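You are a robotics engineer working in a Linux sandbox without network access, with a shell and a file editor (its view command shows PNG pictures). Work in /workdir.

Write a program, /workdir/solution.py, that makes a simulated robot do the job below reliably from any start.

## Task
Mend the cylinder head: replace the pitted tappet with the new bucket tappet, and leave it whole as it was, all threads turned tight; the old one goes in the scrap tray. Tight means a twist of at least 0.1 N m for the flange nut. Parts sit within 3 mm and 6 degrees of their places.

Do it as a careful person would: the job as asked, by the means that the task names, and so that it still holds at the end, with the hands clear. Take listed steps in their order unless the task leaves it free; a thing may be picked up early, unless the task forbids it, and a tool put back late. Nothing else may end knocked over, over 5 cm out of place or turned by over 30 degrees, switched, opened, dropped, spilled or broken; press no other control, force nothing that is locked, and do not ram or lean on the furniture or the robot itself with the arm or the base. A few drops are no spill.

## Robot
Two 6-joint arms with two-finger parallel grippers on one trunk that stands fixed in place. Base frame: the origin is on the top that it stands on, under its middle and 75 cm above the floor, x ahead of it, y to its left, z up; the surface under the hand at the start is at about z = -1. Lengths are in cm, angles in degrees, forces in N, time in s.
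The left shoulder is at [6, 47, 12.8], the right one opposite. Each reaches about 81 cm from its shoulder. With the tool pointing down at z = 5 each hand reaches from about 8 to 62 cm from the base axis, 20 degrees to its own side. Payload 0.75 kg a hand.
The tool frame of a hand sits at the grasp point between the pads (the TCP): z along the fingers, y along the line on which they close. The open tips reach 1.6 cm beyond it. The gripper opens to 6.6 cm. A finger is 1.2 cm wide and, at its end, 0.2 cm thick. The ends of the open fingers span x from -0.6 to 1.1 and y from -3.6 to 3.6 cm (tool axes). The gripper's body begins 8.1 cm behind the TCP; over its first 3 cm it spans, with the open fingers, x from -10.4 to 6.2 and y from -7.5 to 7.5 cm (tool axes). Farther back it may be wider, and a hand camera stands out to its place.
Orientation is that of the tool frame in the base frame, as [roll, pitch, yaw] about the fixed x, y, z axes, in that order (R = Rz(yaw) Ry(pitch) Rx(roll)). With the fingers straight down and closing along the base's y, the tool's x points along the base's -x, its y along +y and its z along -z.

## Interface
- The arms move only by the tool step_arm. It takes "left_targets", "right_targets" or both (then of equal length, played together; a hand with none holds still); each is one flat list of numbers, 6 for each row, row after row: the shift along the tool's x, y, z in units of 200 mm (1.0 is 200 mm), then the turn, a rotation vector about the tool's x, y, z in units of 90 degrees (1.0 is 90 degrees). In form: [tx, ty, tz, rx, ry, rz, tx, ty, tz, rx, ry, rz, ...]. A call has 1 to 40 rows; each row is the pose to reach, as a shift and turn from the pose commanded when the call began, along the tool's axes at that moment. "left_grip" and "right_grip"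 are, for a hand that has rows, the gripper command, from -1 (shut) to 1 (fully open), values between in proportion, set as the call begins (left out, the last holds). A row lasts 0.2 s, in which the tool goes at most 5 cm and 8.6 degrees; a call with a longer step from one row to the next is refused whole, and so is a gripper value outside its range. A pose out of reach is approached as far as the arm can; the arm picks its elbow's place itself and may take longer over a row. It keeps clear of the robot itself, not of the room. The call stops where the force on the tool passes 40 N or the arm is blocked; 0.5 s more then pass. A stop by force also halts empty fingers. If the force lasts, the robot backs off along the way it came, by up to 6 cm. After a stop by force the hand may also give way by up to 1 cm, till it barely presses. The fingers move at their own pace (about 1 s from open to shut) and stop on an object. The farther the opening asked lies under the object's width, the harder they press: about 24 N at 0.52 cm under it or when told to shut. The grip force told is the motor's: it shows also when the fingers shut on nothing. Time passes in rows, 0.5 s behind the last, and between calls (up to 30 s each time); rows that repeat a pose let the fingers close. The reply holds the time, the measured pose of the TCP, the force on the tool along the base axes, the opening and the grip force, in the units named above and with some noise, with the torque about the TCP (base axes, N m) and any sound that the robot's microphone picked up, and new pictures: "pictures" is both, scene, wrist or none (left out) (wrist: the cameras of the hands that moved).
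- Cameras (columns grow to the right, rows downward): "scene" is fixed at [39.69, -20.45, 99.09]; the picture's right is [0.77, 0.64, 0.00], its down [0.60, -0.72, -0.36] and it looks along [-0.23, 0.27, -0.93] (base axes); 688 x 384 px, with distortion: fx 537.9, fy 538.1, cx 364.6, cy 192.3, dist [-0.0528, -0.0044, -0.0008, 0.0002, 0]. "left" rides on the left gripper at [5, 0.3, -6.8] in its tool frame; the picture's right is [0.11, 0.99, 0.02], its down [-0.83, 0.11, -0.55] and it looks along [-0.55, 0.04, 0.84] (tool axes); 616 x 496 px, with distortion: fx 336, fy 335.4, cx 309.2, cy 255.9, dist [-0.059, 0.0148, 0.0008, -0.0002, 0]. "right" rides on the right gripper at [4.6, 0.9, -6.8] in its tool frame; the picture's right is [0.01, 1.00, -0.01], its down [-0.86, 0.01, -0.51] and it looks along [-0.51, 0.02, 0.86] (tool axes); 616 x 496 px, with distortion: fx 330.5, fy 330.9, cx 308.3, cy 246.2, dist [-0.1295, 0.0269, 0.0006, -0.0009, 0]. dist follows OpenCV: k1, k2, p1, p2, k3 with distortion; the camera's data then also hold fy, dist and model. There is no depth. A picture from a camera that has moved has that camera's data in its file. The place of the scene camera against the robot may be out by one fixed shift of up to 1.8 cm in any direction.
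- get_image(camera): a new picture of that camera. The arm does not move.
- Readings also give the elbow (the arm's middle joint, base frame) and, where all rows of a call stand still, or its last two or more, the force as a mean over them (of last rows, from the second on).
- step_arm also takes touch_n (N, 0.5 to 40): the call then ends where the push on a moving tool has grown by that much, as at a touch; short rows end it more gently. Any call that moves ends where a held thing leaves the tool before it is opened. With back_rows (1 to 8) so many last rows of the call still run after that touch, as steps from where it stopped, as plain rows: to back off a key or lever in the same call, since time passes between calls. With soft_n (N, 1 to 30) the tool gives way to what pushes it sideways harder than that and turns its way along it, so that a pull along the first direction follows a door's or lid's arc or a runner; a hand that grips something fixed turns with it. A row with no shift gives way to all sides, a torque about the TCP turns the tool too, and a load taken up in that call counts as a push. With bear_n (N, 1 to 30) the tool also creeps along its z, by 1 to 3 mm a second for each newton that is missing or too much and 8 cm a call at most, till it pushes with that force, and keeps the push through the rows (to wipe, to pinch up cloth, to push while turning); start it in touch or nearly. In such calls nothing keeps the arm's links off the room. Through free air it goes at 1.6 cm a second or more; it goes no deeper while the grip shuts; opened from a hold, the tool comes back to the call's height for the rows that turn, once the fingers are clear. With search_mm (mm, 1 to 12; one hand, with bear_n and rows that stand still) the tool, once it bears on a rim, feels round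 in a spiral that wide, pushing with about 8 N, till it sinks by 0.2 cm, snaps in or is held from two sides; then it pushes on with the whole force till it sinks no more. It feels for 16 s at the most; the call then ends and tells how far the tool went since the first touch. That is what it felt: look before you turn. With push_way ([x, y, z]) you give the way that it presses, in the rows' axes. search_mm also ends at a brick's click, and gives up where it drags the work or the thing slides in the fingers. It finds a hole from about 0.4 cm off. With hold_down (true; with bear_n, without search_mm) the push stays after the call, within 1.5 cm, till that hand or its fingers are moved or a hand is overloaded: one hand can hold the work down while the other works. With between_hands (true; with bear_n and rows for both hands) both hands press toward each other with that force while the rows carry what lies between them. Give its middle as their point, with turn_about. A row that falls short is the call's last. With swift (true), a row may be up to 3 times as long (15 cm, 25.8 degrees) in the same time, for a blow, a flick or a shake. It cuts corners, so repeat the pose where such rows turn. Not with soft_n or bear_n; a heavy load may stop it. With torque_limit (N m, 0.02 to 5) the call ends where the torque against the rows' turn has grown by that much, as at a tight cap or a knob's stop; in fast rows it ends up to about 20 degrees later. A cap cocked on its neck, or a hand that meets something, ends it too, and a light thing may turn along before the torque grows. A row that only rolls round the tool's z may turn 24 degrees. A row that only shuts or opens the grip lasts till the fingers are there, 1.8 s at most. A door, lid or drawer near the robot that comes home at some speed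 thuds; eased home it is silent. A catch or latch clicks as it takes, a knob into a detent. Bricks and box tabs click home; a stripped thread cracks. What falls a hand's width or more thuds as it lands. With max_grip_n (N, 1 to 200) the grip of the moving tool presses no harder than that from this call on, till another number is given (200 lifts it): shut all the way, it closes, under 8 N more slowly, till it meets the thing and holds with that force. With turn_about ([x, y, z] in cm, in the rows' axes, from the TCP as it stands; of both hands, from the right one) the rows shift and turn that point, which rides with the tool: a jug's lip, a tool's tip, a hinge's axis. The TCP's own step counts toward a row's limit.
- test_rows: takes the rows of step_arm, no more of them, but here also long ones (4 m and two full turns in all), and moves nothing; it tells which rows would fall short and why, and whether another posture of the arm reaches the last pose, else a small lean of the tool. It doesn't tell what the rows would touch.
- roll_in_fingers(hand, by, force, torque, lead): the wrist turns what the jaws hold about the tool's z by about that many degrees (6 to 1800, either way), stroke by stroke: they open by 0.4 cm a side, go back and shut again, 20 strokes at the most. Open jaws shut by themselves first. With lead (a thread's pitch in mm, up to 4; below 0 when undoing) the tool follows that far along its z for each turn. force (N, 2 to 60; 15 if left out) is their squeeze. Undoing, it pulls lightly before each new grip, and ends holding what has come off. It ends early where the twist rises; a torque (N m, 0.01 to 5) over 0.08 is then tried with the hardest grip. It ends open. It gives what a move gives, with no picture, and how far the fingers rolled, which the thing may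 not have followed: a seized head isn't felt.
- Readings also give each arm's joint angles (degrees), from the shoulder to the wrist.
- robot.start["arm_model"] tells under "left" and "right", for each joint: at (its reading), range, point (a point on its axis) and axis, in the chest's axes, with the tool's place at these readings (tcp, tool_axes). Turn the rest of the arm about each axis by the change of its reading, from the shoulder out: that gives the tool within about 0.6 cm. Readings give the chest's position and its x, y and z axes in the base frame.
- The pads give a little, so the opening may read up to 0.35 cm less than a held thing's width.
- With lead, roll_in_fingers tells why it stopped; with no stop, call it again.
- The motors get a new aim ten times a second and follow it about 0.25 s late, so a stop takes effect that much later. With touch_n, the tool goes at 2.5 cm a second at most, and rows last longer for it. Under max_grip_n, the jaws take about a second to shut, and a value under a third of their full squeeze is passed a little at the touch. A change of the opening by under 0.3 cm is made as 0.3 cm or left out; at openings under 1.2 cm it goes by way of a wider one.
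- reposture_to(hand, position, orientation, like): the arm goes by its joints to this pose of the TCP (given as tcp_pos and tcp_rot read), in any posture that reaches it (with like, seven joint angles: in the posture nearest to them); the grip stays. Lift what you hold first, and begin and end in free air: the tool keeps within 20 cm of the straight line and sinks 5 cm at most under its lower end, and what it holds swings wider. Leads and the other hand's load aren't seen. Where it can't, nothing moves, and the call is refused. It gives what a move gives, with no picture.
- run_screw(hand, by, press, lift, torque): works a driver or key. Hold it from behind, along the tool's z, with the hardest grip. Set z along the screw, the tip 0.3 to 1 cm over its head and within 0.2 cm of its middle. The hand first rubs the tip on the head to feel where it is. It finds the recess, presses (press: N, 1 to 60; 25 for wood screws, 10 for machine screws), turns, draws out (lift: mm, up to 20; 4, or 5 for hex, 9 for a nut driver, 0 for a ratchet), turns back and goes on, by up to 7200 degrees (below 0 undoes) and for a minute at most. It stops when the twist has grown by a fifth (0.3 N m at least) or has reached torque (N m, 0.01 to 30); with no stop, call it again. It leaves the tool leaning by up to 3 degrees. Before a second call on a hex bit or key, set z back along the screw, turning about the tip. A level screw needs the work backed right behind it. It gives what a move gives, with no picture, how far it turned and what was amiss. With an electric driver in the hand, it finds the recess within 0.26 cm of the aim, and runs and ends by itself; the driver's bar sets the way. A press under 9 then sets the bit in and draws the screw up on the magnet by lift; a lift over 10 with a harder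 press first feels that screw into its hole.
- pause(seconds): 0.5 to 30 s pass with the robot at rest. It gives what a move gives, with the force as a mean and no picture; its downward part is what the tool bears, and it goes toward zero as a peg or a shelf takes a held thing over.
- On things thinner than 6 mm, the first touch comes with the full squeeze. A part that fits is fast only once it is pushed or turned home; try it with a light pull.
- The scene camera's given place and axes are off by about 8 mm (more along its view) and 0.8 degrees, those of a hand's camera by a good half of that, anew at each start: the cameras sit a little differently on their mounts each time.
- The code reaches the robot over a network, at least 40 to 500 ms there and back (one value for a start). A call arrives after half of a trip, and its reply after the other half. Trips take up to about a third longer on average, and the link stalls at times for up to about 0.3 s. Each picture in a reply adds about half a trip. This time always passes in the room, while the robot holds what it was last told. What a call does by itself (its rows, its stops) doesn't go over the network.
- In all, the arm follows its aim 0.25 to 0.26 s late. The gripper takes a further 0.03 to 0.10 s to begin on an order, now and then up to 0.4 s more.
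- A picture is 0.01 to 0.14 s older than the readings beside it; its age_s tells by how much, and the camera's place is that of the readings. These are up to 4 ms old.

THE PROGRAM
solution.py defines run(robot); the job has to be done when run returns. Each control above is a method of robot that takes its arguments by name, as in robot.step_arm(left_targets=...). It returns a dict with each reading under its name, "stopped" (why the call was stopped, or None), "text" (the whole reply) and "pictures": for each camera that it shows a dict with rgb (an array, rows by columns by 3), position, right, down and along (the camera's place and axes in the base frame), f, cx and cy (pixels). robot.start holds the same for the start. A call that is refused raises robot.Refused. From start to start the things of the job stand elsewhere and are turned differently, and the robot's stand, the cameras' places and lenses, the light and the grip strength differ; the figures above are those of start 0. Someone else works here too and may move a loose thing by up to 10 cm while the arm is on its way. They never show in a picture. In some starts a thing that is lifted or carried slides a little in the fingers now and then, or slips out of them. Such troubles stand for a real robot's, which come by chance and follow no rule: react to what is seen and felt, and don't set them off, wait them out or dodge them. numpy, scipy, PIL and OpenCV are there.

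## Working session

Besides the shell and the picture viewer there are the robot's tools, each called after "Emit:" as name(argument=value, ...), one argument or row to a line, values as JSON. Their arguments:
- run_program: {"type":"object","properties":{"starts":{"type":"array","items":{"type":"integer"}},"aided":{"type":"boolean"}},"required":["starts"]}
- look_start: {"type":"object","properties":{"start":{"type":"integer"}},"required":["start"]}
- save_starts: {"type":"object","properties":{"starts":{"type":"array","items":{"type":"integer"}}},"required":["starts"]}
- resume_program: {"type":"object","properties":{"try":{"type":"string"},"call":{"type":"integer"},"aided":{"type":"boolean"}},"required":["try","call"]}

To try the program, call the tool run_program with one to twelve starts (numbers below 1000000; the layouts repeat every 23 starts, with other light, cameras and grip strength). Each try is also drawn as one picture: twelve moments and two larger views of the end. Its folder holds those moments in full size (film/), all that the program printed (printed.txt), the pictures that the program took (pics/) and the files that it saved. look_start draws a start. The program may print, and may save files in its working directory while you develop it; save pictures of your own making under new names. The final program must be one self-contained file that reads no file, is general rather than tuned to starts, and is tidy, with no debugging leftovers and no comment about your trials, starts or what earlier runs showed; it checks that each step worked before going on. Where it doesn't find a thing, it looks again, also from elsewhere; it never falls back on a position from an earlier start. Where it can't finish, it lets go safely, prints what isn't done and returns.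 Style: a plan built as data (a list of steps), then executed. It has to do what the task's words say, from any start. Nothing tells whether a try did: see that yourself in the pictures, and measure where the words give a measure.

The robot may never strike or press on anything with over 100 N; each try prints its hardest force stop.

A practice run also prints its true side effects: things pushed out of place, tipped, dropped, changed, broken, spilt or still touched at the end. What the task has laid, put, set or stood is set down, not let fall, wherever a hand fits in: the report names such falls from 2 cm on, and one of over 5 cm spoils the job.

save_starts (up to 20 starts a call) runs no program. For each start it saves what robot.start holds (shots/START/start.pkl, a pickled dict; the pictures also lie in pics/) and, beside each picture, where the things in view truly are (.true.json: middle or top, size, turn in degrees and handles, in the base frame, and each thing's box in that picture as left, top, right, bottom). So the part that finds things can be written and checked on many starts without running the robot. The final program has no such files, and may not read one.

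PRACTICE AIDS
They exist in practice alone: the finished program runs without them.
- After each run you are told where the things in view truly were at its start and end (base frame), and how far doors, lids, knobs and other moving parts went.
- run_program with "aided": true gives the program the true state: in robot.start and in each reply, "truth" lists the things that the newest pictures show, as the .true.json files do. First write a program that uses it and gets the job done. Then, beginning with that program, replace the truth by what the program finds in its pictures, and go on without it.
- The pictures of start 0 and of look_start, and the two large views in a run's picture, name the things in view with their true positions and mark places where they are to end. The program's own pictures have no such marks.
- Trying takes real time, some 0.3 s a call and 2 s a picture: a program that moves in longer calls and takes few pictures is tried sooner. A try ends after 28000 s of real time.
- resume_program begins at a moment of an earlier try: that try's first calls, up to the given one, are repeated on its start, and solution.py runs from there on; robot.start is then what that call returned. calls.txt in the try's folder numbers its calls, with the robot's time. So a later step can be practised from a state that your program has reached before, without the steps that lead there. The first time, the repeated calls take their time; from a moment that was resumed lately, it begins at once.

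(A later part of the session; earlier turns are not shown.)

```bash
cd /workdir; cat src/80_steps.py
```

```text
# ---------------------------------------------------------------------------------------------------- the nuts

PITCH, FREE_RISE = 0.125, 0.73
TIGHT = 0.13


class NutTurner:
    """A hand that turns one nut on its stud, stroke by stroke; way is 1 to undo it and -1 to do it up."""
    LONG, SHORT, SLIGHT = 120, 60, 28

    def __init__(self, hands, nut, way):
        self.hands, self.nut, self.way = hands, nut, way
        self.arm = hands.nearest_arm(nut.home[:3, 3])
        self.rise = self.top = FREE_RISE * nut.size
        self.yaw = self.stroke_start(hands.head.yaw + 90)

    def stroke_start(self, flats):
        """The tool's yaw on the nut's flats from which a stroke stays clear of the wrist's limit and of the mast."""
        middle = -10 * self.arm.sign - self.way * self.LONG / 2
        return middle + wrap(flats - middle, 60)

    def on_nut(self, above=0.0):
        rise = np.clip(self.rise, 0, self.top)
        return frame(self.nut.home[:3, 3] + (rise + above + TIP - NUT.depth) * UP, down(self.yaw))

    def gauge(self):
        """See how high the nut sits on its stud and how it is turned."""
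        nut, view = self.nut, self.hands.look(self.arm)
        shifts = grid([0], [-0.14, -0.07, 0, 0.07, 0.14], np.arange(-0.1, 1.1, 0.1)).reshape(-1, 3)
        pose = best_match(view, nut.shape, [nut.home @ frame(axes=turn("z", yaw)) for yaw in range(0, 60, 6)],
                          shifts @ turn("z", self.arm.yaw).T)
        pose, score = fit_shape(view, nut.shape, pose, [0.02, 0.1, 0.5, 0.5, 0.5, 10], turn("z", self.arm.yaw))
        trace_part("  gauge", self.hands, view, nut, pose, "score", score)
        if score < Hands.CLEAR_MATCH - 0.05:
            nut.note_miss()
            raise Trouble(f"the {nut.name} is not seen on its stud")
        nut.pose = frame([*nut.home[:2, 3], pose[2, 3]], turn("z", yaw_of(pose)))
        return pose[2, 3] - nut.home[2, 3]

    def engage(self):
        """Bring the open fingers down beside the nut's flats."""
        self.hands.travel(self.arm, self.on_nut(2.0), NUT.opening, True)
        self.rise = float(np.clip(self.gauge(), 0, self.top))
        self.yaw = self.stroke_start(yaw_of(self.nut.pose))
        self.arm.settle(self.on_nut(1.4), 0.12, 0.3)
        self.arm.move(self.on_nut(), 0.4)

    def check_grip(self):
        if self.arm.opening < 0.7 * NUT.width:
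            self.hands.let_go(self.arm, self.nut)
            raise Trouble(f"the fingers came off the {self.nut.name}")

    def stroke(self, angle):
        """Go back to the flats, grip and turn; tells whether the twist ended it.

        A short stroke is slow and firm, with the nut in the middle of the pads, which lies beside the tool's axis.
        """
        arm, degrees, firm = self.arm, self.way * angle, angle < self.LONG
        if abs(self.yaw - arm.yaw) > 3 or arm.opening < 2:
            arm.spin(self.yaw - arm.yaw, grip=NUT.opening)
        goal = shifted(self.on_nut(), -0.25 * firm * down(self.yaw + degrees / 3)[:, 0])
        arm.settle(goal, 0.13 if firm else 0.22, 0.18, 4)
        self.rise += PITCH * degrees / 360
        options = {"torque_limit": TIGHT} if self.way < 0 else {}
        reply = arm.spin(degrees, (self.on_nut() - goal)[2, 3], 6 if firm else 23.9, grip=0, **options)
        trace("  stroke", firm, arm.position - goal[:3, 3], "rise", self.rise, "turned", arm.yaw - self.yaw, "open", arm.opening, "T", arm.reading("torque")[2], (reply["stopped"] or "")[25:60])
        self.check_grip()
        if reply["stopped"]:
            self.yaw = self.stroke_start(arm.yaw)
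        return "torque grew" in (reply["stopped"] or "")

    def comes_off(self):
        """Pull lightly, a little at a time; tells whether the nut follows till it is clear of its stud."""
        arm, held = self.arm, self.arm.pose
        for aim in np.arange(0.45, 2.0, 0.45):
            arm.move(shifted(held, aim * UP), 0.3, pressing=True)
            risen = arm.position[2] - held[2, 3]
            trace("  lift test", aim, risen, self.rise, arm.push)
            self.check_grip()
            if risen > 1.0:
                return True
            if aim - risen > np.interp(-arm.push, [11, 12, 17], [0.9, 0.25, 0]):
                break
        arm.move(held)
        return False

    def slacken(self):
        self.engage()
        before = yaw_of(self.nut.pose)
        self.stroke(self.SLIGHT)
        self.hands.let_go(self.arm, self.nut)
        self.gauge()
        if abs(wrap(yaw_of(self.nut.pose) - before, 60)) < 10:
            raise Trouble(f"the {self.nut.name} does not turn")

    def undo(self):
        arm, nut = self.arm, self.nut
        self.engage()
        for count in range(30):
            self.stroke(self.LONG if count else self.SHORT)
            held = arm.pose
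            if self.rise > self.top - 0.06 and self.comes_off():
                nut.pose = arm.pose @ inv(held) @ frame(nut.home[:3, 3] + self.top * UP, turn("z", yaw_of(held)))
                self.hands.note_load(arm, nut)
                return
        self.hands.let_go(arm, nut)
        raise Trouble(f"the {nut.name} does not come off")

    def start(self):
        """Set the held nut on its stud and turn it, till a pull shows that the thread has taken it."""
        arm, nut = self.arm, self.nut
        for attempt in range(7):
            pose = nut.home @ frame(axes=turn("z", self.yaw - yaw_of(nut.home @ inv(arm.in_hand))))
            self.hands.hover(arm, pose, 0.07)
            self.hands.press(arm, shifted(pose @ inv(arm.in_hand), (self.top + 0.25) * UP), 0.15)
            if norm((nut.pose - pose)[:2, 3]) > 0.11 + 0.03 * attempt:
                continue
            arm.spin(-self.LONG, -PITCH * self.LONG / 360, 12)
            if not self.comes_off():
                arm.load, nut.pose, nut.state = None, nut.home, FITTED
                self.rise -= PITCH * self.LONG / 360
                return
        raise Trouble(f"the {nut.name} does not go onto its thread")

    def do_up(self):
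        """Turn the nut until the twist rises; gives the number of strokes that this took."""
        for count in range(1, 45):
            if self.stroke(self.SHORT if self.rise < 0.15 else self.LONG) and self.rise < 0.4:
                return count
        self.hands.let_go(self.arm, self.nut)
        raise Trouble(f"the {self.nut.name} does not get tight")

    def wring(self):
        """Go on by a degree or two at a time, till the wrist holds a twist that is well above tight."""
        for _ in range(8):
            self.arm.spin(-1.5)
            trace("  wring", self.arm.yaw, self.arm.reading("torque")[2], self.arm.opening, self.arm.reading("contact_force"))
            self.check_grip()
            if self.arm.reading("torque")[2] > 2 * TIGHT:
                return

    def leave(self):
        self.hands.let_go(self.arm, self.nut)
        if self.gauge() > 0.22:
            raise Trouble(f"the {self.nut.name} is not down on its cap")


# ---------------------------------------------------------------------------------------------------- the repair

NUTS = ["first nut", "second nut", "third nut", "fourth nut"]
CAPS = ["first bearing cap", "second bearing cap"]


class Repair(Hands):
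    """The steps of the repair. Each can be tried again from wherever it broke off."""

    def add_part(self, name, kind, *place):
        self.parts[name] = Part(name, kind, self.head.size, frame(self.head.at(*place), self.head.axes))
        return self.parts[name]

    def survey(self):
        self.views, self.calibration = [], None
        for arm in self.arms:
            self.calibrate(arm)
        self.head = max((Head(self.head.position, self.head.yaw - half, self.head.size) for half in (0, 180)),
                        key=lambda head: self.flange_seen(self.views, frame(head.at(0, 0, AXIS_HEIGHT), head.axes)))
        self.bench = Bench(self.head, self.views)
        for name, place in zip(NUTS, product(BEARINGS, (-STUD_SPAN, STUD_SPAN))):
            self.add_part(name, NUT, *place, NUT_TOP)
        for name, bearing_x in zip(CAPS, BEARINGS):
            self.add_part(name, CAP, bearing_x, 0, CAP_TOP)
        self.add_part("camshaft", SHAFT, 0, 0, AXIS_HEIGHT)
        trace_survey(self)

    def find_spare(self, name):
        if name not in self.parts:
            new = self.add_part(name, TAPPET, 0, 0, TAPPET_TOP)
            new.home, new.state = None, LOST
            any(self.recognise(new, spot) for spot in self.candidates(self.views, new, TAPPET.rests[:1], [15, 0], [35, 48])[:4])
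        self.locate(name)

    def locate(self, name):
        part = self.parts[name]
        if not self.find(part):
            raise Trouble(f"the {name} was not found")
        self.set_right(part)
        return part

    def slacken(self, name):
        """The nuts of a cap are eased by turns, since one that bears the whole load alone is hard to undo."""
        if self.locate(name).state == FITTED:
            NutTurner(self, self.parts[name], 1).slacken()

    def take_off(self, name):
        """A nut or a cap that falls is left until the camshaft, which may hide it or bar the way to it, is off."""
        part = self.parts[name]
        if self.parts["camshaft"].state == FITTED:
            self.find(part)
        else:
            self.locate(name)
        arm = self.nearest_arm(part.home[:3, 3])
        if part.state == FITTED and part.kind is NUT:
            NutTurner(self, part, 1).undo()
        elif part.state in (FITTED, UNSEATED):
            self.take_out(part, arm)
        if part.state == HELD:
            self.park(self.holder(part), arm)

    def spot_pitted(self, name):
        """The pitted tappet is the one with a rusty top."""
        rust, looks = np.zeros(len(SEATS)), 0
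        for along in (-4, 4, 0, -8, 8):
            view = self.look_at(self.nearest_arm(self.head.position), self.head.at(along, 0, TAPPET_TOP), 20)
            if view is None:
                continue
            pixels = view.project(self.head.at(np.array([1.15 * circle(16) + [seat, 0, TAPPET_TOP] for seat in SEATS])))
            warmth = view.sample(pixels, np.ascontiguousarray(self.bench.tints(view).real)) * view.shows(pixels)
            rust, looks = np.maximum(rust, np.percentile(warmth, 60, axis=1)), looks + 1
            trace("  rust", rust)
            if looks > 1 and rust.max() > np.sort(rust)[-2] + 0.12:
                for index, seat in enumerate(SEATS):
                    self.add_part(name if index == rust.argmax() else f"tappet {index}", TAPPET, seat, 0, TAPPET_TOP)
                return
        raise Trouble("no tappet looks pitted")

    def look_for_tray(self, arms):
        """Find the tray where it last was, or around that place; False if these arms see it nowhere."""
        middle = self.head.at(0, 0, -DECK_HEIGHT) if self.bench.tray is None else self.bench.tray
        for point in middle + AROUND:
            view = self.look_at(min(arms, key=lambda arm: norm(arm.base - point)), point, 25)
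            seen = view and self.bench.find_tray([view])
            trace("  tray", point, seen)
            if seen is not None:
                self.bench.tray = seen
                return True
        return False

    def tray_pose(self, arm):
        """The pose in which the held part is best stood in the tray; None if that is out of the arm's reach."""
        shifts, turns = np.r_[np.zeros((1, 3)), circle(6)], range(0, 360, 15)
        poses = np.array([arm.load.laid(self.bench.tray + shift, turn("z", yaw) @ self.landing(arm))
                          for shift in shifts for yaw in turns])
        extra = 0.1 * norm(shifts, axis=1).repeat(len(turns))
        cost, index = self.cheapest(arm, poses @ inv(arm.in_hand), TAPPET.opening, extra)
        trace(" tray_pose", arm.side, self.bench.tray, cost)
        return poses[index] if cost < (2.0 if arm is self.nearest_arm(self.bench.tray) else 0.9) else None

    def draw_out(self, name):
        old = self.parts[name]
        if self.find(old) and old.state in (FITTED, UNSEATED):
            self.take_out(old, self.nearest_arm(old.position if self.bench.tray is None else self.bench.tray))

    def scrap(self, name):
        old = self.parts[name]
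        if self.bench.tray is None and not self.look_for_tray([self.holder(old)] if old.state == HELD else self.arms):
            raise Trouble("the scrap tray was not found")
        for _ in range(7):
            if not self.find(old):
                raise Trouble(f"the {name} was not found")
            self.draw_out(name)
            if old.state == LOOSE and not old.dropped and self.bench.in_tray(carry(old.pose, old.waist), 5.5):
                return
            before = self.bench.tray
            arm = self.take_anyhow(old, self.nearest_arm(before))
            if self.tray_pose(arm) is None or not self.look_for_tray([arm]):
                self.park(arm, self.nearest_arm(before))
            elif norm(self.bench.tray - before) < 2 and self.tray_pose(arm) is not None:
                self.check_hold(arm)
                self.set_down(arm, self.tray_pose(arm))
        raise Trouble(f"the {name} did not get into the tray")

    def put_back(self, name, aside=np.zeros(3)):
        part = self.locate(name)
        if part.state == UNSEATED:
            self.take_out(part, self.busy)
        if part.state != FITTED:
            self.seat(self.take_for_fitting(part, self.arms), aside)
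        if part.state != FITTED:
            raise Trouble(f"the {name} does not sit in its place")

    def upside_down(self, tappet):
        """A tappet's ends differ only in their chamfers: 0.8 mm at the crown and 1 mm at the foot."""
        widths = []
        for across in circle(8)[:4]:
            view = self.look_at(self.nearest_arm(tappet.position), tappet.position, 13, across)
            if view and self.sight(view, tappet, 0.6):
                widths.append(chamfer_width(view, tappet.pose, tappet.size))
                trace("  chamfer", 10 * widths[-1], between(unit(view.pose[:3, 3] - tappet.position), UP))
        widths = [width for width in widths if 0.06 < width < 0.125]
        return len(widths) > 1 and np.median(widths) > 0.094

    def fit_tappet(self, name, old_name):
        new = self.locate(name)
        if new.ever_dropped and new.state == LOOSE and self.upside_down(new):
            new.pose = new.pose @ frame(2 * new.waist, turn("y", 180))
            raise Trouble(f"the {name} stands upside down")
        home = new.home = self.parts[old_name].home
        gap = min((self.head.local(home[:3, 3])[0] - bearing_x for bearing_x in BEARINGS), key=abs)
        self.put_back(name, 0.3 * np.sign(gap) * self.head.axes[:, 0])

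    def screw_on(self, name):
        """A nut that is found at the very top of its stud may not be in the thread, and is set on anew."""
        nut = self.locate(name)
        turner = NutTurner(self, nut, -1)
        if nut.state == FITTED:
            turner.engage()
            if turner.rise > turner.top - 0.15:
                NutTurner(self, nut, 1).undo()
        if nut.state != FITTED:
            self.take_for_fitting(nut, [turner.arm])
            turner.start()
        turner.do_up()
        turner.leave()

    def tighten(self, name):
        """A tight nut resists a fresh grip on its flats from the first stroke on."""
        turner = NutTurner(self, self.locate(name), -1)
        turner.engage()
        turner.rise = 0.0
        strokes = turner.do_up()
        turner.wring()
        turner.leave()
        if strokes > 1:
            raise Trouble(f"the {name} still turns")

    def withdraw(self):
        if self.busy:
            self.travel(self.busy, self.home(self.busy), look=True)

    def break_off(self):
        """Set down what a hand still holds, on a free place or else right where it is, and take the hands clear."""
        for arm in self.arms:
            with suppress(*MISHAPS):
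                if arm.load:
                    self.park(arm, arm)
            with suppress(*MISHAPS):
                if arm.load:
                    arm.move(frame(self.bench.floor(arm.position) + TIP * UP, arm.pose[:3, :3]), 1.0, touch_n=15)
                    self.let_go(arm, arm.load)
        with suppress(*MISHAPS):
            self.withdraw()


@dataclass(frozen=True)
class Step:
    title: str
    action: object
    names: tuple = ()
    blocking: bool = True  # whether the later steps cannot be done without it

    def __str__(self):
        return self.title.format(*self.names)


def for_each(names, title, action, blocking=True):
    return [Step(title, action, (name,), blocking) for name in names]


PLAN = [
    Step("look over the bench", Repair.survey),
    Step("find the {}", Repair.find_spare, ("new tappet",)),
    *for_each(2 * NUTS, "slacken the {} a little", Repair.slacken, blocking=False),
    *for_each(NUTS + CAPS + ["camshaft"], "take the {} off and lay it aside", Repair.take_off),
    *for_each(NUTS + CAPS, "see that the {} lies aside", Repair.take_off, blocking=False),
    Step("find the {}", Repair.spot_pitted, ("pitted tappet",)),
    Step("draw the {} out of its seat", Repair.draw_out, ("pitted tappet",)),
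    Step("put the {} in the scrap tray", Repair.scrap, ("pitted tappet",), blocking=False),
    Step("fit the {} in place of the {}", Repair.fit_tappet, ("new tappet", "pitted tappet")),
    *for_each(["camshaft"] + CAPS, "put the {} back", Repair.put_back),
    *for_each(NUTS, "screw the {} on", Repair.screw_on, blocking=False),
    *for_each(NUTS, "turn the {} tight", Repair.tighten, blocking=False),
    Step("take the hands clear", Repair.withdraw),
]


def perform(repair, step, tries=8):
    """Try a step until it works; gives what went wrong the last time if it never does."""
    mishap = None
    repair.start_afresh()
    for _ in range(tries):
        try:
            trace("STEP", step)
            step.action(repair, *step.names)
            return None
        except MISHAPS as error:
            trace("TROUBLE", error if isinstance(error, Trouble) else "CRASH " + traceback.format_exc())
            mishap = error
    return mishap


def run(robot):
    repair = Repair(robot)
    trace_job(repair)
    undone = []
    for index, step in enumerate(PLAN):
        mishap = perform(repair, step)
        if mishap:
            repair.break_off()
            undone.append(f"{step} ({mishap})")
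            if step.blocking:
                undone += map(str, PLAN[index + 1:-1])
                break
    print(f"Not done: {'; '.join(undone)}." if undone else "The head is mended.")
```

```bash
cd /workdir; cat src/45_shapes.py src/50_bench.py
```

```text
# ---------------------------------------------------------------------------------------------------- loose parts

class Shape:
    """The form of a part, made of convex prisms; its origin is in the middle of its top face."""

    def __init__(self, size):
        self.size = size
        self.points, self.tangents, self.faces = np.zeros((0, 3)), np.zeros((0, 3)), np.zeros((0, 2, 3))
        self.solids = []

    def edge(self, points, tangents, faces=np.zeros((2, 3))):
        """Add an edge; one between two given faces of a round side shows only where it is the outline."""
        self.points, self.tangents = np.r_[self.points, self.size * points], np.r_[self.tangents, tangents]
        self.faces = np.r_[self.faces, np.broadcast_to(faces, (len(points), 2, 3))]
        return self

    def keep(self, chosen):
        self.points, self.tangents, self.faces = self.points[chosen], self.tangents[chosen], self.faces[chosen]

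    def ring(self, points):
        return self.edge(points, unit(np.roll(points, -1, axis=0) - np.roll(points, 1, axis=0)))

    def prism(self, corners, reach, spacing):
        reach = np.array(reach, float)
        sides = unit(np.cross(np.roll(corners, -1, axis=0) - corners, reach))
        sides *= np.sign(sides[0] @ (corners[0] - corners.mean(axis=0)))
        normals = np.r_[sides, [-unit(reach), unit(reach)]]
        self.solids.append((normals, self.size * (normals * np.r_[corners, corners[:1], corners[:1] + reach]).sum(1)))
        rounded = len(corners) > 8
        for end in (corners, corners + reach):
            self.ring(end) if rounded else self.edge(*polyline(np.r_[end, end[:1]], spacing))
        for k, corner in enumerate(corners if norm(reach) > 0.5 else []):
            self.edge(*polyline([corner, corner + reach], spacing), sides[[k - 1, k]] * rounded)
        return self

    def seen(self, pose, view):
        """The edge points and tangents, in the part's axes, that neither the part nor the head hides from a view."""
        sight = carry(inv(pose), view.pose[:3, 3]) - self.points
        index = np.nonzero(np.einsum("nkj,nj->nk", self.faces, sight).prod(axis=1) <= 0)[0]
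        for normals, offsets in self.solids:
            rate = sight[index] @ normals.T + 1e-9
            part = (offsets - 0.02 - self.points[index] @ normals.T) / rate
            index = index[np.where(rate > 0, part, 1).min(axis=1) <= np.where(rate < 0, part, 0).max(axis=1)]
        if view.head:
            index = index[~view.head.hides(carry(pose, self.points[index]), view.pose[:3, 3])]
        return self.points[index], self.tangents[index]


def edge_scores(view, maps, shape, pose, shifts, most=2000):
    """How well the edges of a shape, moved by each of the shifts, agree with a view at so many points at the most."""
    points, tangents = (each[::len(each) // most + 1] for each in shape.seen(pose, view))
    points = carry(pose, points)
    normals = view.outline(points, tangents @ pose[:3, :3].T)[1]
    direction = np.round(bearing(normals.T) / 15).astype(int) % 12
    pixels = view.project(points + shifts[:, None])
    shown = view.shows(pixels)
    column, row = np.moveaxis(np.round(pixels).astype(int) * shown[..., None], -1, 0)
    return (maps[direction, row, column] * shown).sum(axis=1) / np.maximum(shown.sum(axis=1), 10 + 0.5 * len(points))


def explained(view, maps, shape, pose):
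    """How much of a view's edges a shape accounts for; edges that fall together count once."""
    points, tangents = shape.seen(pose, view)
    ends = np.stack([view.project(carry(pose, points + reach * tangents)) for reach in (-0.15, 0.15)], axis=1)
    directions = np.full(view.grey.shape, 255, np.uint8)
    for a, b in sorted(np.round(8 * ends[view.shows(ends).all(axis=1)]).astype(int), key=lambda e: norm(e[1] - e[0])):
        cv2.line(directions, a, b, round(bearing(b - a) / 15 + 6) % 12, 3, shift=3)
    rows, columns = np.nonzero(directions < 255)
    return maps[directions[rows, columns], rows, columns].sum()


def search(views, shape, poses, spots, promise, tolerance=0.0):
    """Likely poses of a part, best first: it lies in one of the poses, moved to a promising one of a grid of spots."""
    step = norm(spots[1, 0] - spots[0, 0])
    flat = spots.reshape(-1, 3)
    tiles = np.unique(np.floor((flat - flat[0]) / 5) @ [1000, 1, 0.1], return_inverse=True)[1]
    total, best, kinds = np.zeros(spots.shape[:2]), np.zeros(len(flat)), np.zeros(len(flat), int)
    for view in views:
        distance = view.pose[2, 3] - flat[:, 2].min()
        maps = view.edge_maps(int(np.clip(0.7 * step * view.focal[0] / distance, 2, 4)))
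        pixels = view.project(flat + poses[0][:3, 3])
        likely = promise(flat, view)
        shown = view.shows(pixels) & (likely > 0.15)
        busy = shown & (view.sample(pixels, cv2.blur(maps.max(axis=0) ** 2, (81, 81))) > 0.04)
        scores = np.zeros((len(poses), len(flat)))
        for tile in np.unique(tiles[busy]):
            index = np.nonzero(busy & (tiles == tile))[0]
            middle = flat[index].mean(axis=0)
            scores[:, index] = [edge_scores(view, maps, shape, shifted(pose, middle), flat[index] - middle, 90)
                                for pose in poses]
        scores += 0.3 * (likely - 0.6)
        kinds, best = np.where(scores.max(axis=0) > best, scores.argmax(axis=0), kinds), np.maximum(best, scores.max(0))
        near = ndimage.maximum_filter(scores.max(axis=0).reshape(total.shape), 2 * round(tolerance / step) + 1)
        total += shown.reshape(total.shape) * np.maximum(near - 0.55, -0.15)
    peaks = (total == ndimage.maximum_filter(total, round(1.5 / step))) & (total > 0)
    labels, count = ndimage.label(peaks)
    places = ndimage.maximum_position(best, labels.ravel(), range(1, count + 1)) if count else []
    found = [(total.flat[place[0]], shifted(poses[kinds[place]], flat[place])) for place in places]
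    return sorted(found, key=lambda item: -item[0])


def fit_shape(view, shape, pose, spread, axes=np.eye(3)):
    """Draw a pose onto a view's edges and tell how well it agrees; spread is how far it may shift and turn."""
    def moved(values):
        return pivot @ nudge(values) @ inv(pivot) @ pose

    pivot, values = frame(pose[:3, 3], axes), np.zeros(6)
    for reach in (4, 2, 1.5):
        points, tangents = shape.seen(moved(values), view)
        pixels, normals = view.outline(carry(moved(values), points), tangents @ moved(values)[:3, :3].T)
        edge, strength = view.edges(pixels, normals, reach)
        weight = view.shows(pixels) * strength / (strength + 8) / (0.2 + 0.15 * reach)
        values = adjust(lambda v: ((view.project(carry(moved(v), points)) - edge) * normals).sum(axis=1) * weight,
                        spread, values, rounds=2)
    return moved(values), edge_scores(view, view.edge_maps(1), shape, moved(values), np.zeros((1, 3)))[0]


def best_match(view, shape, poses, shifts, penalty=0.0):
    """The one of all poses, each moved by each shift, that agrees best with a view."""
    maps = view.edge_maps(3)
    scores = np.array([edge_scores(view, maps, shape, pose, shifts) for pose in poses]) - penalty
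    pose, shift = np.unravel_index(scores.argmax(), scores.shape)
    return shifted(poses[pose], shifts[shift])


def nut_shape(size):
    shape = Shape(size).prism(0.74 * circle(6), [0, 0, -1.08], 0.25)
    shape.prism(0.835 * circle(28) - 1.08 * UP, [0, 0, -0.14], 0.25)
    return shape.ring(0.415 * circle(12)).ring(0.415 * circle(12) - 1.22 * UP)


def cap_shape(size):
    corners = np.array([[1, 1, 0], [-1, 1, 0], [-1, -1, 0], [1, -1, 0]]) * [0.816, 2.96, 0]
    shape, sole = Shape(size).prism(corners, [0, 0, -1.73], 0.3), -1.73 * UP
    shape.keep(norm((shape.points / size - sole)[:, 1:], axis=1) > 1.055)
    arch = np.array([turn("x", angle) @ UP for angle in range(-75, 76, 15)])
    for side in (-1, 1):
        shape.edge(arch * [0, 1.055, 0.96] + sole + [0.816 * side, 0, 0], np.cross([1, 0, 0], arch))
        shape.edge(*polyline(sole + [[-0.816, 1.055 * side, 0], [0.816, 1.055 * side, 0]], 0.3))
        bore = 0.43 * circle(14) + [0, STUD_SPAN * side, 0]
        shape.ring(bore).ring(bore + sole)
    return shape


def tappet_shape(size):
    shape = Shape(size).prism(1.44 * circle(32) - 0.08 * UP, [0, 0, -2.37], 0.5)
    return shape.ring(1.37 * circle(32)).ring(1.37 * circle(32) - 2.53 * UP)


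def chamfer_width(view, pose, size):
    """How wide the upper chamfer of a tappet is: two blurred steps are fitted to the colours across its near side."""
    def misfit(values):
        middle, half = np.polyval(values[:3], along[:, None]), pixels_per_cm[:, None] * (0.09 + values[3]) / 2
        edges = [special.erf((steps - middle + side * half) / (1.5 + values[4])) for side in (-1, 1)]
        terms = np.stack(np.broadcast_arrays(1, steps, *edges), axis=-1)
        return (colours - terms @ np.linalg.pinv(terms) @ colours).ravel() / 3

    along, steps = np.linspace(-1, 1, 55), np.arange(-7.0, 8.0)
    spokes = np.array([turn("z", 54 * part) @ unit((view.pose - pose)[:3, 3] * FLAT) for part in along])
    points = pose[:3, 3] + size * (1.41 * spokes - 0.05 * UP)
    pixels, normals = view.outline(points, np.cross(UP, spokes))
    pixels_per_cm = ((view.project(points + 0.01 * size * (spokes - UP)) - pixels) * normals).sum(axis=1) / 0.01
    colours = view.sample(pixels[:, None] + steps[:, None] * normals[:, None], view.colour)
    wider, blur = adjust(misfit, [2, 2, 2, 0.03, 0.5], rounds=8)[3:]
    return 0.09 + wider - 0.007 * blur


def flange_shape(size):
    return Shape(size).prism(1.86 * circle(24)[:, ::-1] + FLANGE, [-1.25, 0, 0], 0.3)


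def shaft_shape(size):
    """The camshaft with its origin on the axis between the bearings and its flange toward -x."""
    ring, fine, along = circle(24)[:, ::-1], circle(360)[:, ::-1], np.array([1.0, 0, 0])
    shape = flange_shape(size)
    for radius, start, end in ((1.06, FLANGE[0], 12.6), (1.38, -5.56, -5.28), (1.38, 5.28, 5.56)):
        shape.prism(radius * ring + start * along, (end - start) * along, 0.3)
    for seat, angle in zip(SEATS, (-120, 0, 120) * 2):
        support = np.maximum(1.44, 0.6 + 1.6 * fine @ turn("x", angle) @ UP)
        lobe = ring / (ring @ fine.T / support).max(axis=1, keepdims=True)
        shape.prism(lobe + (seat - 0.663) * along, 1.326 * along, 0.4)
    return shape


@dataclass(frozen=True)
class Kind:
    """How parts of one kind are built and handled."""
    form: object
    block: tuple    # half length, half width, rounding and top of an upright block round it
    height: float   # of its origin above the bench
    period: int     # the turn after which it is gripped alike
    width: float    # between the fingers
    opening: float  # of the fingers as they come down beside it
    depth: float    # of the fingertips under its origin
    aside: float    # of its origin along the tool's x
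    entry: float    # how far above its place it first meets the head
    lean: int       # the most that the tool may lean when it fits the part
    waist: float    # how far under its origin it is gripped when it has fallen over
    rests: tuple    # its tilt and its turn about its own axis on each face that it can lie on


NUT = Kind(nut_shape, (0, 0, 0.85, 0), 1.22, 60, 1.28, 2.5, 0.75, 0.0, 0.9, 0, 0.9, ((0, 0), (96, 30), (180, 0)))
CAP = Kind(cap_shape, (0.82, 2.96, 0, 0), 1.73, 180, 5.92, OPEN, 1.2, 0.3, 2.63, 16, 0.87, ((0, 0), (90, 0), (180, 0)))
TAPPET = Kind(tappet_shape, (0, 0, 1.45, 0), 2.53, 15, 2.88, 4.1, 0.78, 0.3, 1.47, 24, 1.27, ((0, 0), (90, 0)))
SHAFT = Kind(shaft_shape, (13.8, 0, 2, 2.05), 1.6, 180, 2.12, 4.4, 1.0, 0.2, 1.0, 16, 0, ((0, 0), (120, 90), (120, -90)))
LEANS = (0, -5, 5, -10, 10, -16, 16, -24, 24, -33, 33)


class Part:
    """A loose part: where it belongs and where it was last known to be."""

    def __init__(self, name, kind, size, home):
        self.name, self.kind, self.size, self.shape = name, kind, size, kind.form(size)
        self.waist = -kind.waist * size * UP
        self.home = self.pose = home
        self.state = FITTED
        self.misses, self.last_held = [], None
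        self.dropped = self.ever_dropped = False

    @property
    def position(self):
        return self.pose[:3, 3]

    @property
    def height(self):
        return self.kind.height * self.size

    @property
    def round(self):
        return self.kind.period < 180

    @property
    def steepest(self):
        """How far a hand leans to set it upright; the camshaft has to be rolled over the nose of a lobe."""
        return 42 if self.kind is SHAFT else max(LEANS)

    def note_miss(self):
        """It could not be taken from where it was thought to be; a spot that fails twice is not tried again."""
        self.misses.append(carry(self.pose, self.waist))
        self.state = LOST

    def laid(self, spot, axes):
        """Its pose when it has these axes and touches a level, with its waist over a spot of that level."""
        lowest = [((self.shape.points - self.waist) @ up).min() for up in (UP, axes[2])]
        return frame(spot + (self.height + self.waist[2] + lowest[0] - lowest[1]) * UP, axes) @ frame(-self.waist)

    def lying(self, tilt, twist):
        """The poses in which it can lie on a face, over the origin."""
        span = 360 if tilt % 180 or self.kind is SHAFT else self.kind.period
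        step = {CAP: 7.5, SHAFT: 3}.get(self.kind, 15)
        return [self.laid(np.zeros(3), turn("z", yaw_of(self.pose) + yaw) @ turn("y", tilt) @ turn("z", twist))
                for yaw in np.arange(-span / 2, span / 2, step)]

    def lodgings(self):
        """The poses and the shifts with which it can rest awry on its place: on a bore's mouth, or on its lobes."""
        if self.kind is SHAFT:
            turns = [turn("x", spin) for spin in range(0, 360, 20)]
            shifts = grid(np.arange(-3, 3.1, 0.2), [0], np.arange(0, 1.3, 0.2))
        else:
            turns = [turn("z", yaw) @ turn("y", tilt) for tilt in range(20, 91, 14) for yaw in range(0, 360, 20)]
            shifts = grid(np.arange(-0.4, 0.5, 0.2), np.arange(-0.4, 0.5, 0.2), [1.0, 1.15])
        return (self.home @ frame(self.waist) @ [frame(axes=axes) for axes in turns] @ frame(-self.waist),
                shifts.reshape(-1, 3) @ self.home[:3, :3].T)

    def swivelled(self, pose):
        """A pose, and others that are turned a little from it about the upright through the waist."""
        step = 3 if not self.round else 0 if self.kind is TAPPET and not on_its_side(pose) else 12
        waist = carry(pose, self.waist)
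        return [frame(waist, turn("z", yaw)) @ frame(-waist) @ pose for yaw in np.unique(step * np.arange(-2, 3))]

    def holds(self, most):
        """Poses of the tool, in the part's axes, that grip it leaning by so much at the most, and their leans."""
        hinge = "x" if self.kind is SHAFT else "y"
        holds = [(down(yaw) @ turn(hinge, lean), TIP - self.kind.depth + 0.004 * abs(lean), lean)
                 for lean in LEANS if abs(lean) <= most for yaw in range(0, 360, self.kind.period)]
        return (np.array([frame(-axes @ [self.kind.aside, 0, along], axes) for axes, along, _ in holds]),
                np.array([lean for _, _, lean in holds]))

    def waist_holds(self):
        """Poses of the tool, in the part's axes, that grip it as it lies fallen over."""
        if self.kind is SHAFT:
            turns = [down(yaw_of(self.pose) + yaw) @ turn("x", lean)
                     for yaw in (0, 180) for lean in (0, -self.steepest, self.steepest)]
            return inv(self.pose) @ [frame(self.position, axes) @ frame([0, 0.8 * axes[2, 1], 0.1] - PAD) for axes in turns]
        if on_its_side(self.pose):
            yaws = bearing(self.pose[:3, 2]) + np.arange(0, 360, 30 if self.round else 180)
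        else:
            yaws = yaw_of(self.pose) + np.arange(0, 360, self.kind.period) + 30 * self.round
        return inv(self.pose) @ [pad_at(carry(self.pose, self.waist), yaw, lean) for lean in LEANS for yaw in yaws]

    def cross_holds(self):
        """Poses of the tool, in a cap's axes, that grip it across, for where there is no room at its ends."""
        return inv(self.pose) @ [pad_at(carry(self.pose, self.waist + [0, along, 0]), yaw_of(self.pose) + yaw, lean)
                                 for along in (0, -2.2, 2.2) for yaw in (-90, 90) for lean in range(-50, 51, 10)]

    def span(self, hold):
        """How wide it is between the fingers of a hold."""
        if self.kind is CAP or self.round and fallen(self.pose):
            return np.ptp(self.shape.points @ hold[:3, 1])
        return self.kind.width * self.size

    def opening(self, hold):
        return min(max(self.kind.opening, self.span(hold) + 0.8), self.span(hold) + 2.4, OPEN)

    def footprint(self):
        """The centres, in the part's axes, and the radius of discs that cover it."""
        length, width, rounding, _ = self.size * np.array(self.kind.block)
        end = [length, 0, 0] if length > width else [0, width, 0]
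        return np.linspace(-1, 1, int(max(end)) + 1)[:, None] * end + self.waist, rounding + min(length, width)

    def distance(self, points):
        top = carry(self.pose, self.waist) - self.waist
        return block_distance((points - top) @ turn("z", yaw_of(self.pose)), self.size * np.r_[0, 0, self.kind.block])


# ---------------------------------------------------------------------------------------------------- the bench

TRAY = np.array([6.1, 4.8, 2.4])
TRAY_FLOOR = 0.4
# The head's fixed features as upright blocks: middle, half length, half width, rounding, top.
HEAD_BLOCKS = np.array([(0, 0, 13.9, 6.05, 0.5, 0)]
                       + [(x, y, 1.65, 1.4, 0, 2 - DECK_HEIGHT) for x in (-9.75, 9.75) for y in (-7.35, 7.35)]
                       + [(0, y, 13.5, 0, 0.4, RIM[2]) for y in (-5.65, 5.65)]
                       + [(x, 0, 0, 5.65, 0.4, RIM[2]) for x in (-13.47, 13.47)]
                       + [(x, 0, 0.82, 2.96, 0, 2.68) for x in BEARINGS]
                       + [(x, y, 0, 0, 0.4, STUD_TOP) for x in BEARINGS for y in (-STUD_SPAN, STUD_SPAN)])


def tint(colour):
    """Hue and saturation as the angle and size of a complex number."""
    return colour @ np.exp(2j * np.pi * np.arange(3) / 3).astype(np.complex64) / (colour.max(axis=-1) + 10)


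def hand_points(opening):
    """Points on a hand, in tool axes."""
    points = []
    for back in (0, 0.8, 1.6, 2.6, 3.6, 4.8, 6, 7.5, 9):
        across = np.linspace(-0.15 - 0.35 * min(back, 5.5), 0.85 + 0.2 * min(back, 5.5), 3)
        outward = opening / 2 + np.linspace(0, 0.17 + 0.45 * back, 3)
        points.append(grid(across, np.r_[outward, -outward], [TIP - back]))
    points.append(grid([-3.5, 0, 3.5], np.linspace(-7.5, 7.5, 7), [-8.1, -11]))
    points.append(grid([-10.4, -8, -5.5], [-2.6, 0, 2.6], [-8.1, -11.5, -15]))
    points.append(grid([4, 6.2], [-1.5, 0.3, 2.1], [-6.2, -9]))
    points += [4 * circle(8) - back * UP for back in (15, 20)]
    return np.vstack([part.reshape(-1, 3) for part in points])


class Bench:
    """A map of the bench in cells of 1 cm: where it is bare, and how tall things elsewhere can be at the most."""

    def __init__(self, head, views):
        self.head = head
        self.cells = grid(np.arange(-30, 67), np.arange(-75, 76), [head.bench])[:, :, 0]
        self.tallest, self.votes = np.full(self.cells.shape[:2], 28.0), np.zeros(self.cells.shape[:2])
        self.balance, self.wood = {}, {}
        for arm in {view.arm for view in views}:
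            self.learn_colours(arm, [view for view in views if view.arm is arm])
        for view in views:
            self.vote(view)
        for view in views:
            self.carve(view)
        self.occupied = ndimage.binary_dilation(ndimage.binary_erosion(self.votes < 0, np.ones((5, 5))), np.ones((3, 3)))
        self.tray = self.find_tray(views)

    def shown(self, points, view):
        return view.shows(view.project(points)) & ~self.head.hides(points, view.pose[:3, 3])

    def learn_colours(self, arm, views):
        """A camera's white balance from the head's grey rim, and the commonest clear colour around the head."""
        def colours(points):
            return np.vstack([view.sample(view.project(points[self.shown(points, view)]), view.colour) for view in views])

        rim = colours(self.head.at(grid(np.arange(-12, 12.1, 0.5), [-5.65, 5.65], [RIM[2]]).reshape(-1, 3))) + 1
        rim = rim[rim.max(axis=1) <= max(245, np.percentile(rim.max(axis=1), 25))]
        self.balance[arm] = np.median(rim.mean(axis=1, keepdims=True) / rim, axis=0)
        around = grid(np.arange(-26, 26.1, 0.5), np.arange(-18, 18.1, 0.5), [-DECK_HEIGHT]).reshape(-1, 3)
        tints = tint(colours(self.head.at(around)) * self.balance[arm])
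        tints = tints[(np.abs(tints) > 0.15) & (np.angle(tints) > 0.15)]
        tints = tints[::len(tints) // 1500 + 1]
        near = np.abs(tints[:, None] - tints) < 0.07
        self.wood[arm] = tints[near[near.sum(axis=1).argmax()]].mean()

    def tints(self, view):
        return tint(cv2.GaussianBlur(view.colour, (0, 0), 1.0) * self.balance[view.arm])

    def bare_pixels(self, view):
        ratio = self.tints(view) / self.wood[view.arm]
        glare = view.colour.max(axis=2) > 245
        return ((np.angle(ratio) > -0.22) & (np.angle(ratio) < 0.25 + 0.3 * glare) & (np.abs(ratio) > 0.62)
                & (np.abs(ratio) < 1.45) & (view.grey > 30)).astype(np.uint8)

    def red_pixels(self, view):
        tints = self.tints(view)
        return ((tints.real > 0.45) & (np.abs(tints - 0.68) < 0.8 * np.abs(tints - self.wood[view.arm]))).astype(np.uint8)

    def deck_pixels(self, view):
        """The pixels that show the bare deck or its holes."""
        pixels = grid(*map(np.arange, view.grey.shape))[..., ::-1]
        points = view.on_level(pixels, self.head.position[2])
        inside, tints = self.head.covers(points, -0.8), self.tints(view)
        plain = inside & (np.abs(self.head.local(points)[..., 1]) > 3) & (view.covered == 0)
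        if not plain.any():
            return plain
        usual = np.median(tints.real[plain]) + 1j * np.median(tints.imag[plain])
        holes = np.min([norm(points - hole, axis=-1) for hole in self.head.at(HOLES)], axis=0) < HOLE_RADIUS
        return inside & (holes | (np.abs(tints - usual) < 0.09) & (view.grey > 0.55 * np.median(view.grey[plain])))

    def vote(self, view):
        steep = self.shown(self.cells, view) * np.maximum(0, unit(view.pose[:3, 3] - self.cells)[..., 2] - 0.4) ** 3
        self.votes += steep * (2.0 * view.sample(view.project(self.cells), self.bare_pixels(view)) - 1)

    @property
    def bare(self):
        patches = ndimage.label(ndimage.binary_opening(np.pad(self.votes[1:-1, 1:-1] > 0, 1), np.ones((3, 3))))[0]
        return (np.bincount(patches.ravel())[patches] > 250) & (patches > 0)

    def carve(self, view):
        """Every ray that ends on bare bench has passed through free air."""
        bare, eye = cv2.erode(self.bare_pixels(view), np.ones((5, 5))), view.pose[:3, 3]
        for height in np.arange(0, eye[2] - self.head.bench - 2, 1.5):
            ends = eye + (self.cells + height * UP - eye) / (1 - height / (eye[2] - self.head.bench))
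            free = self.shown(ends, view) & (view.sample(view.project(ends), bare) > 0) & (self.read(self.bare, ends) > 0)
            self.tallest[free] = np.minimum(self.tallest[free], height)

    def revise(self, view):
        """Strike off the cells on which a new view shows something."""
        steep = self.shown(self.cells, view) & (unit(view.pose[:3, 3] - self.cells)[..., 2] > 0.7)
        taken = steep & (view.sample(view.project(self.cells), self.bare_pixels(view)) == 0)
        self.votes[ndimage.binary_opening(taken, np.ones((2, 2)))] = -1

    def read(self, field, points):
        index = np.moveaxis((points - self.cells[0, 0])[..., :2], -1, 0)
        return ndimage.map_coordinates(field.astype(float), index, order=1, mode="nearest")

    def room(self, points):
        """How far points are from anything but bare bench, and from the bench's edge or something large."""
        bare = self.bare
        large = ndimage.binary_opening(~bare & ~self.head.covers(self.cells, 3), np.ones((11, 11)))
        return [self.read(ndimage.distance_transform_edt(free), points) for free in (bare, ~large)]

    def openness(self, points):
        """The share of bare bench around points."""
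        return self.read(ndimage.uniform_filter(self.bare.astype(float), 11), points)

    def in_tray(self, points, radius):
        return self.tray is not None and norm((points - self.tray)[..., :2], axis=-1) < radius

    def floor(self, points):
        """The points of the deck, the tray or the bench that lie under points."""
        level = np.where(self.head.covers(points), self.head.position[2], self.head.bench + TRAY_FLOOR * self.in_tray(points, 5.5))
        return points * FLAT + level[..., None] * UP

    def promise(self, part, spots, view):
        """How much each spot looks as if it bore something as large as a part, with bare ground around it."""
        def share(radius):
            pixels = view.project(spots[:, None] + radius * circle(12) + part.height / 2 * UP)
            shown = view.shows(pixels)
            return (view.sample(pixels, ground) * shown).sum(axis=1) / np.maximum(shown.sum(axis=1), 6)

        ground = self.bare_pixels(view) | self.red_pixels(view) | self.deck_pixels(view)
        free = self.shown(spots + part.height * UP, view) & (self.distance(spots + 0.6 * UP) > 0.3)
        free &= (self.read(self.occupied, spots) < 0.5) | self.in_tray(spots, 7) | self.head.covers(spots)
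        return free * share(0.9 + 1.1 * sum(part.kind.block[1:3])) * (1 - 0.6 * share(0.45))

    def doubt(self, points):
        """How deep points lie in space that no camera has seen to be free, apart from around the head and the mast."""
        known = self.head.covers(self.cells, 4) | (norm(self.cells[..., :2] - [-2, 0], axis=-1) < 10)
        tallest = np.where(known, np.minimum(self.tallest, 3), ndimage.median_filter(self.tallest, 3))
        height = self.read(tallest, points)
        return np.maximum(0, height - np.maximum(points[..., 2] - self.head.bench, 0))

    def distance(self, points):
        """How far points are from the head, the mast and the bench."""
        local = self.head.local(points)
        return np.min([self.head.size * block_distance(local, block) for block in HEAD_BLOCKS]
                      + [block_distance(points, np.array([0, 0, 0, 0, 5.7, 8.5])),
                         rod_distance(points, [0, 0, 10], [-17, 0, 55], 3.3), points[..., 2] - self.head.bench + 0.6], axis=0)

    def find_tray(self, views):
        """The middle of the red tray's floor, or None."""
        cells = grid(np.arange(-25, 55, 0.5), np.arange(-55, 55, 0.5), [self.head.bench])[:, :, 0]
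        votes, seen = np.zeros(cells.shape[:2]), np.zeros(cells.shape[:2])
        for view in views:
            levels = np.array([cells + TRAY_FLOOR * UP, cells + TRAY[2] * UP])
            shown = self.shown(levels, view).all(axis=0)
            votes += shown * (1.5 * view.sample(view.project(levels), self.red_pixels(view)).all(axis=0) - 0.5)
            seen += shown
        evidence = np.clip(2 * votes / np.maximum(seen, 1), -1, 1)
        offsets = grid(np.arange(-8, 8.1, 0.5), np.arange(-8, 8.1, 0.5), [0])[:, :, 0]
        boxes = [(np.abs(offsets @ turn("z", yaw)) <= TRAY).all(axis=-1) for yaw in range(0, 180, 10)]
        match = np.max([cv2.filter2D(evidence, -1, box / box.sum()) for box in boxes], axis=0)
        return cells[match > match.max() - 0.01].mean(axis=0) + TRAY_FLOOR * UP if match.max() > 0.3 else None
```

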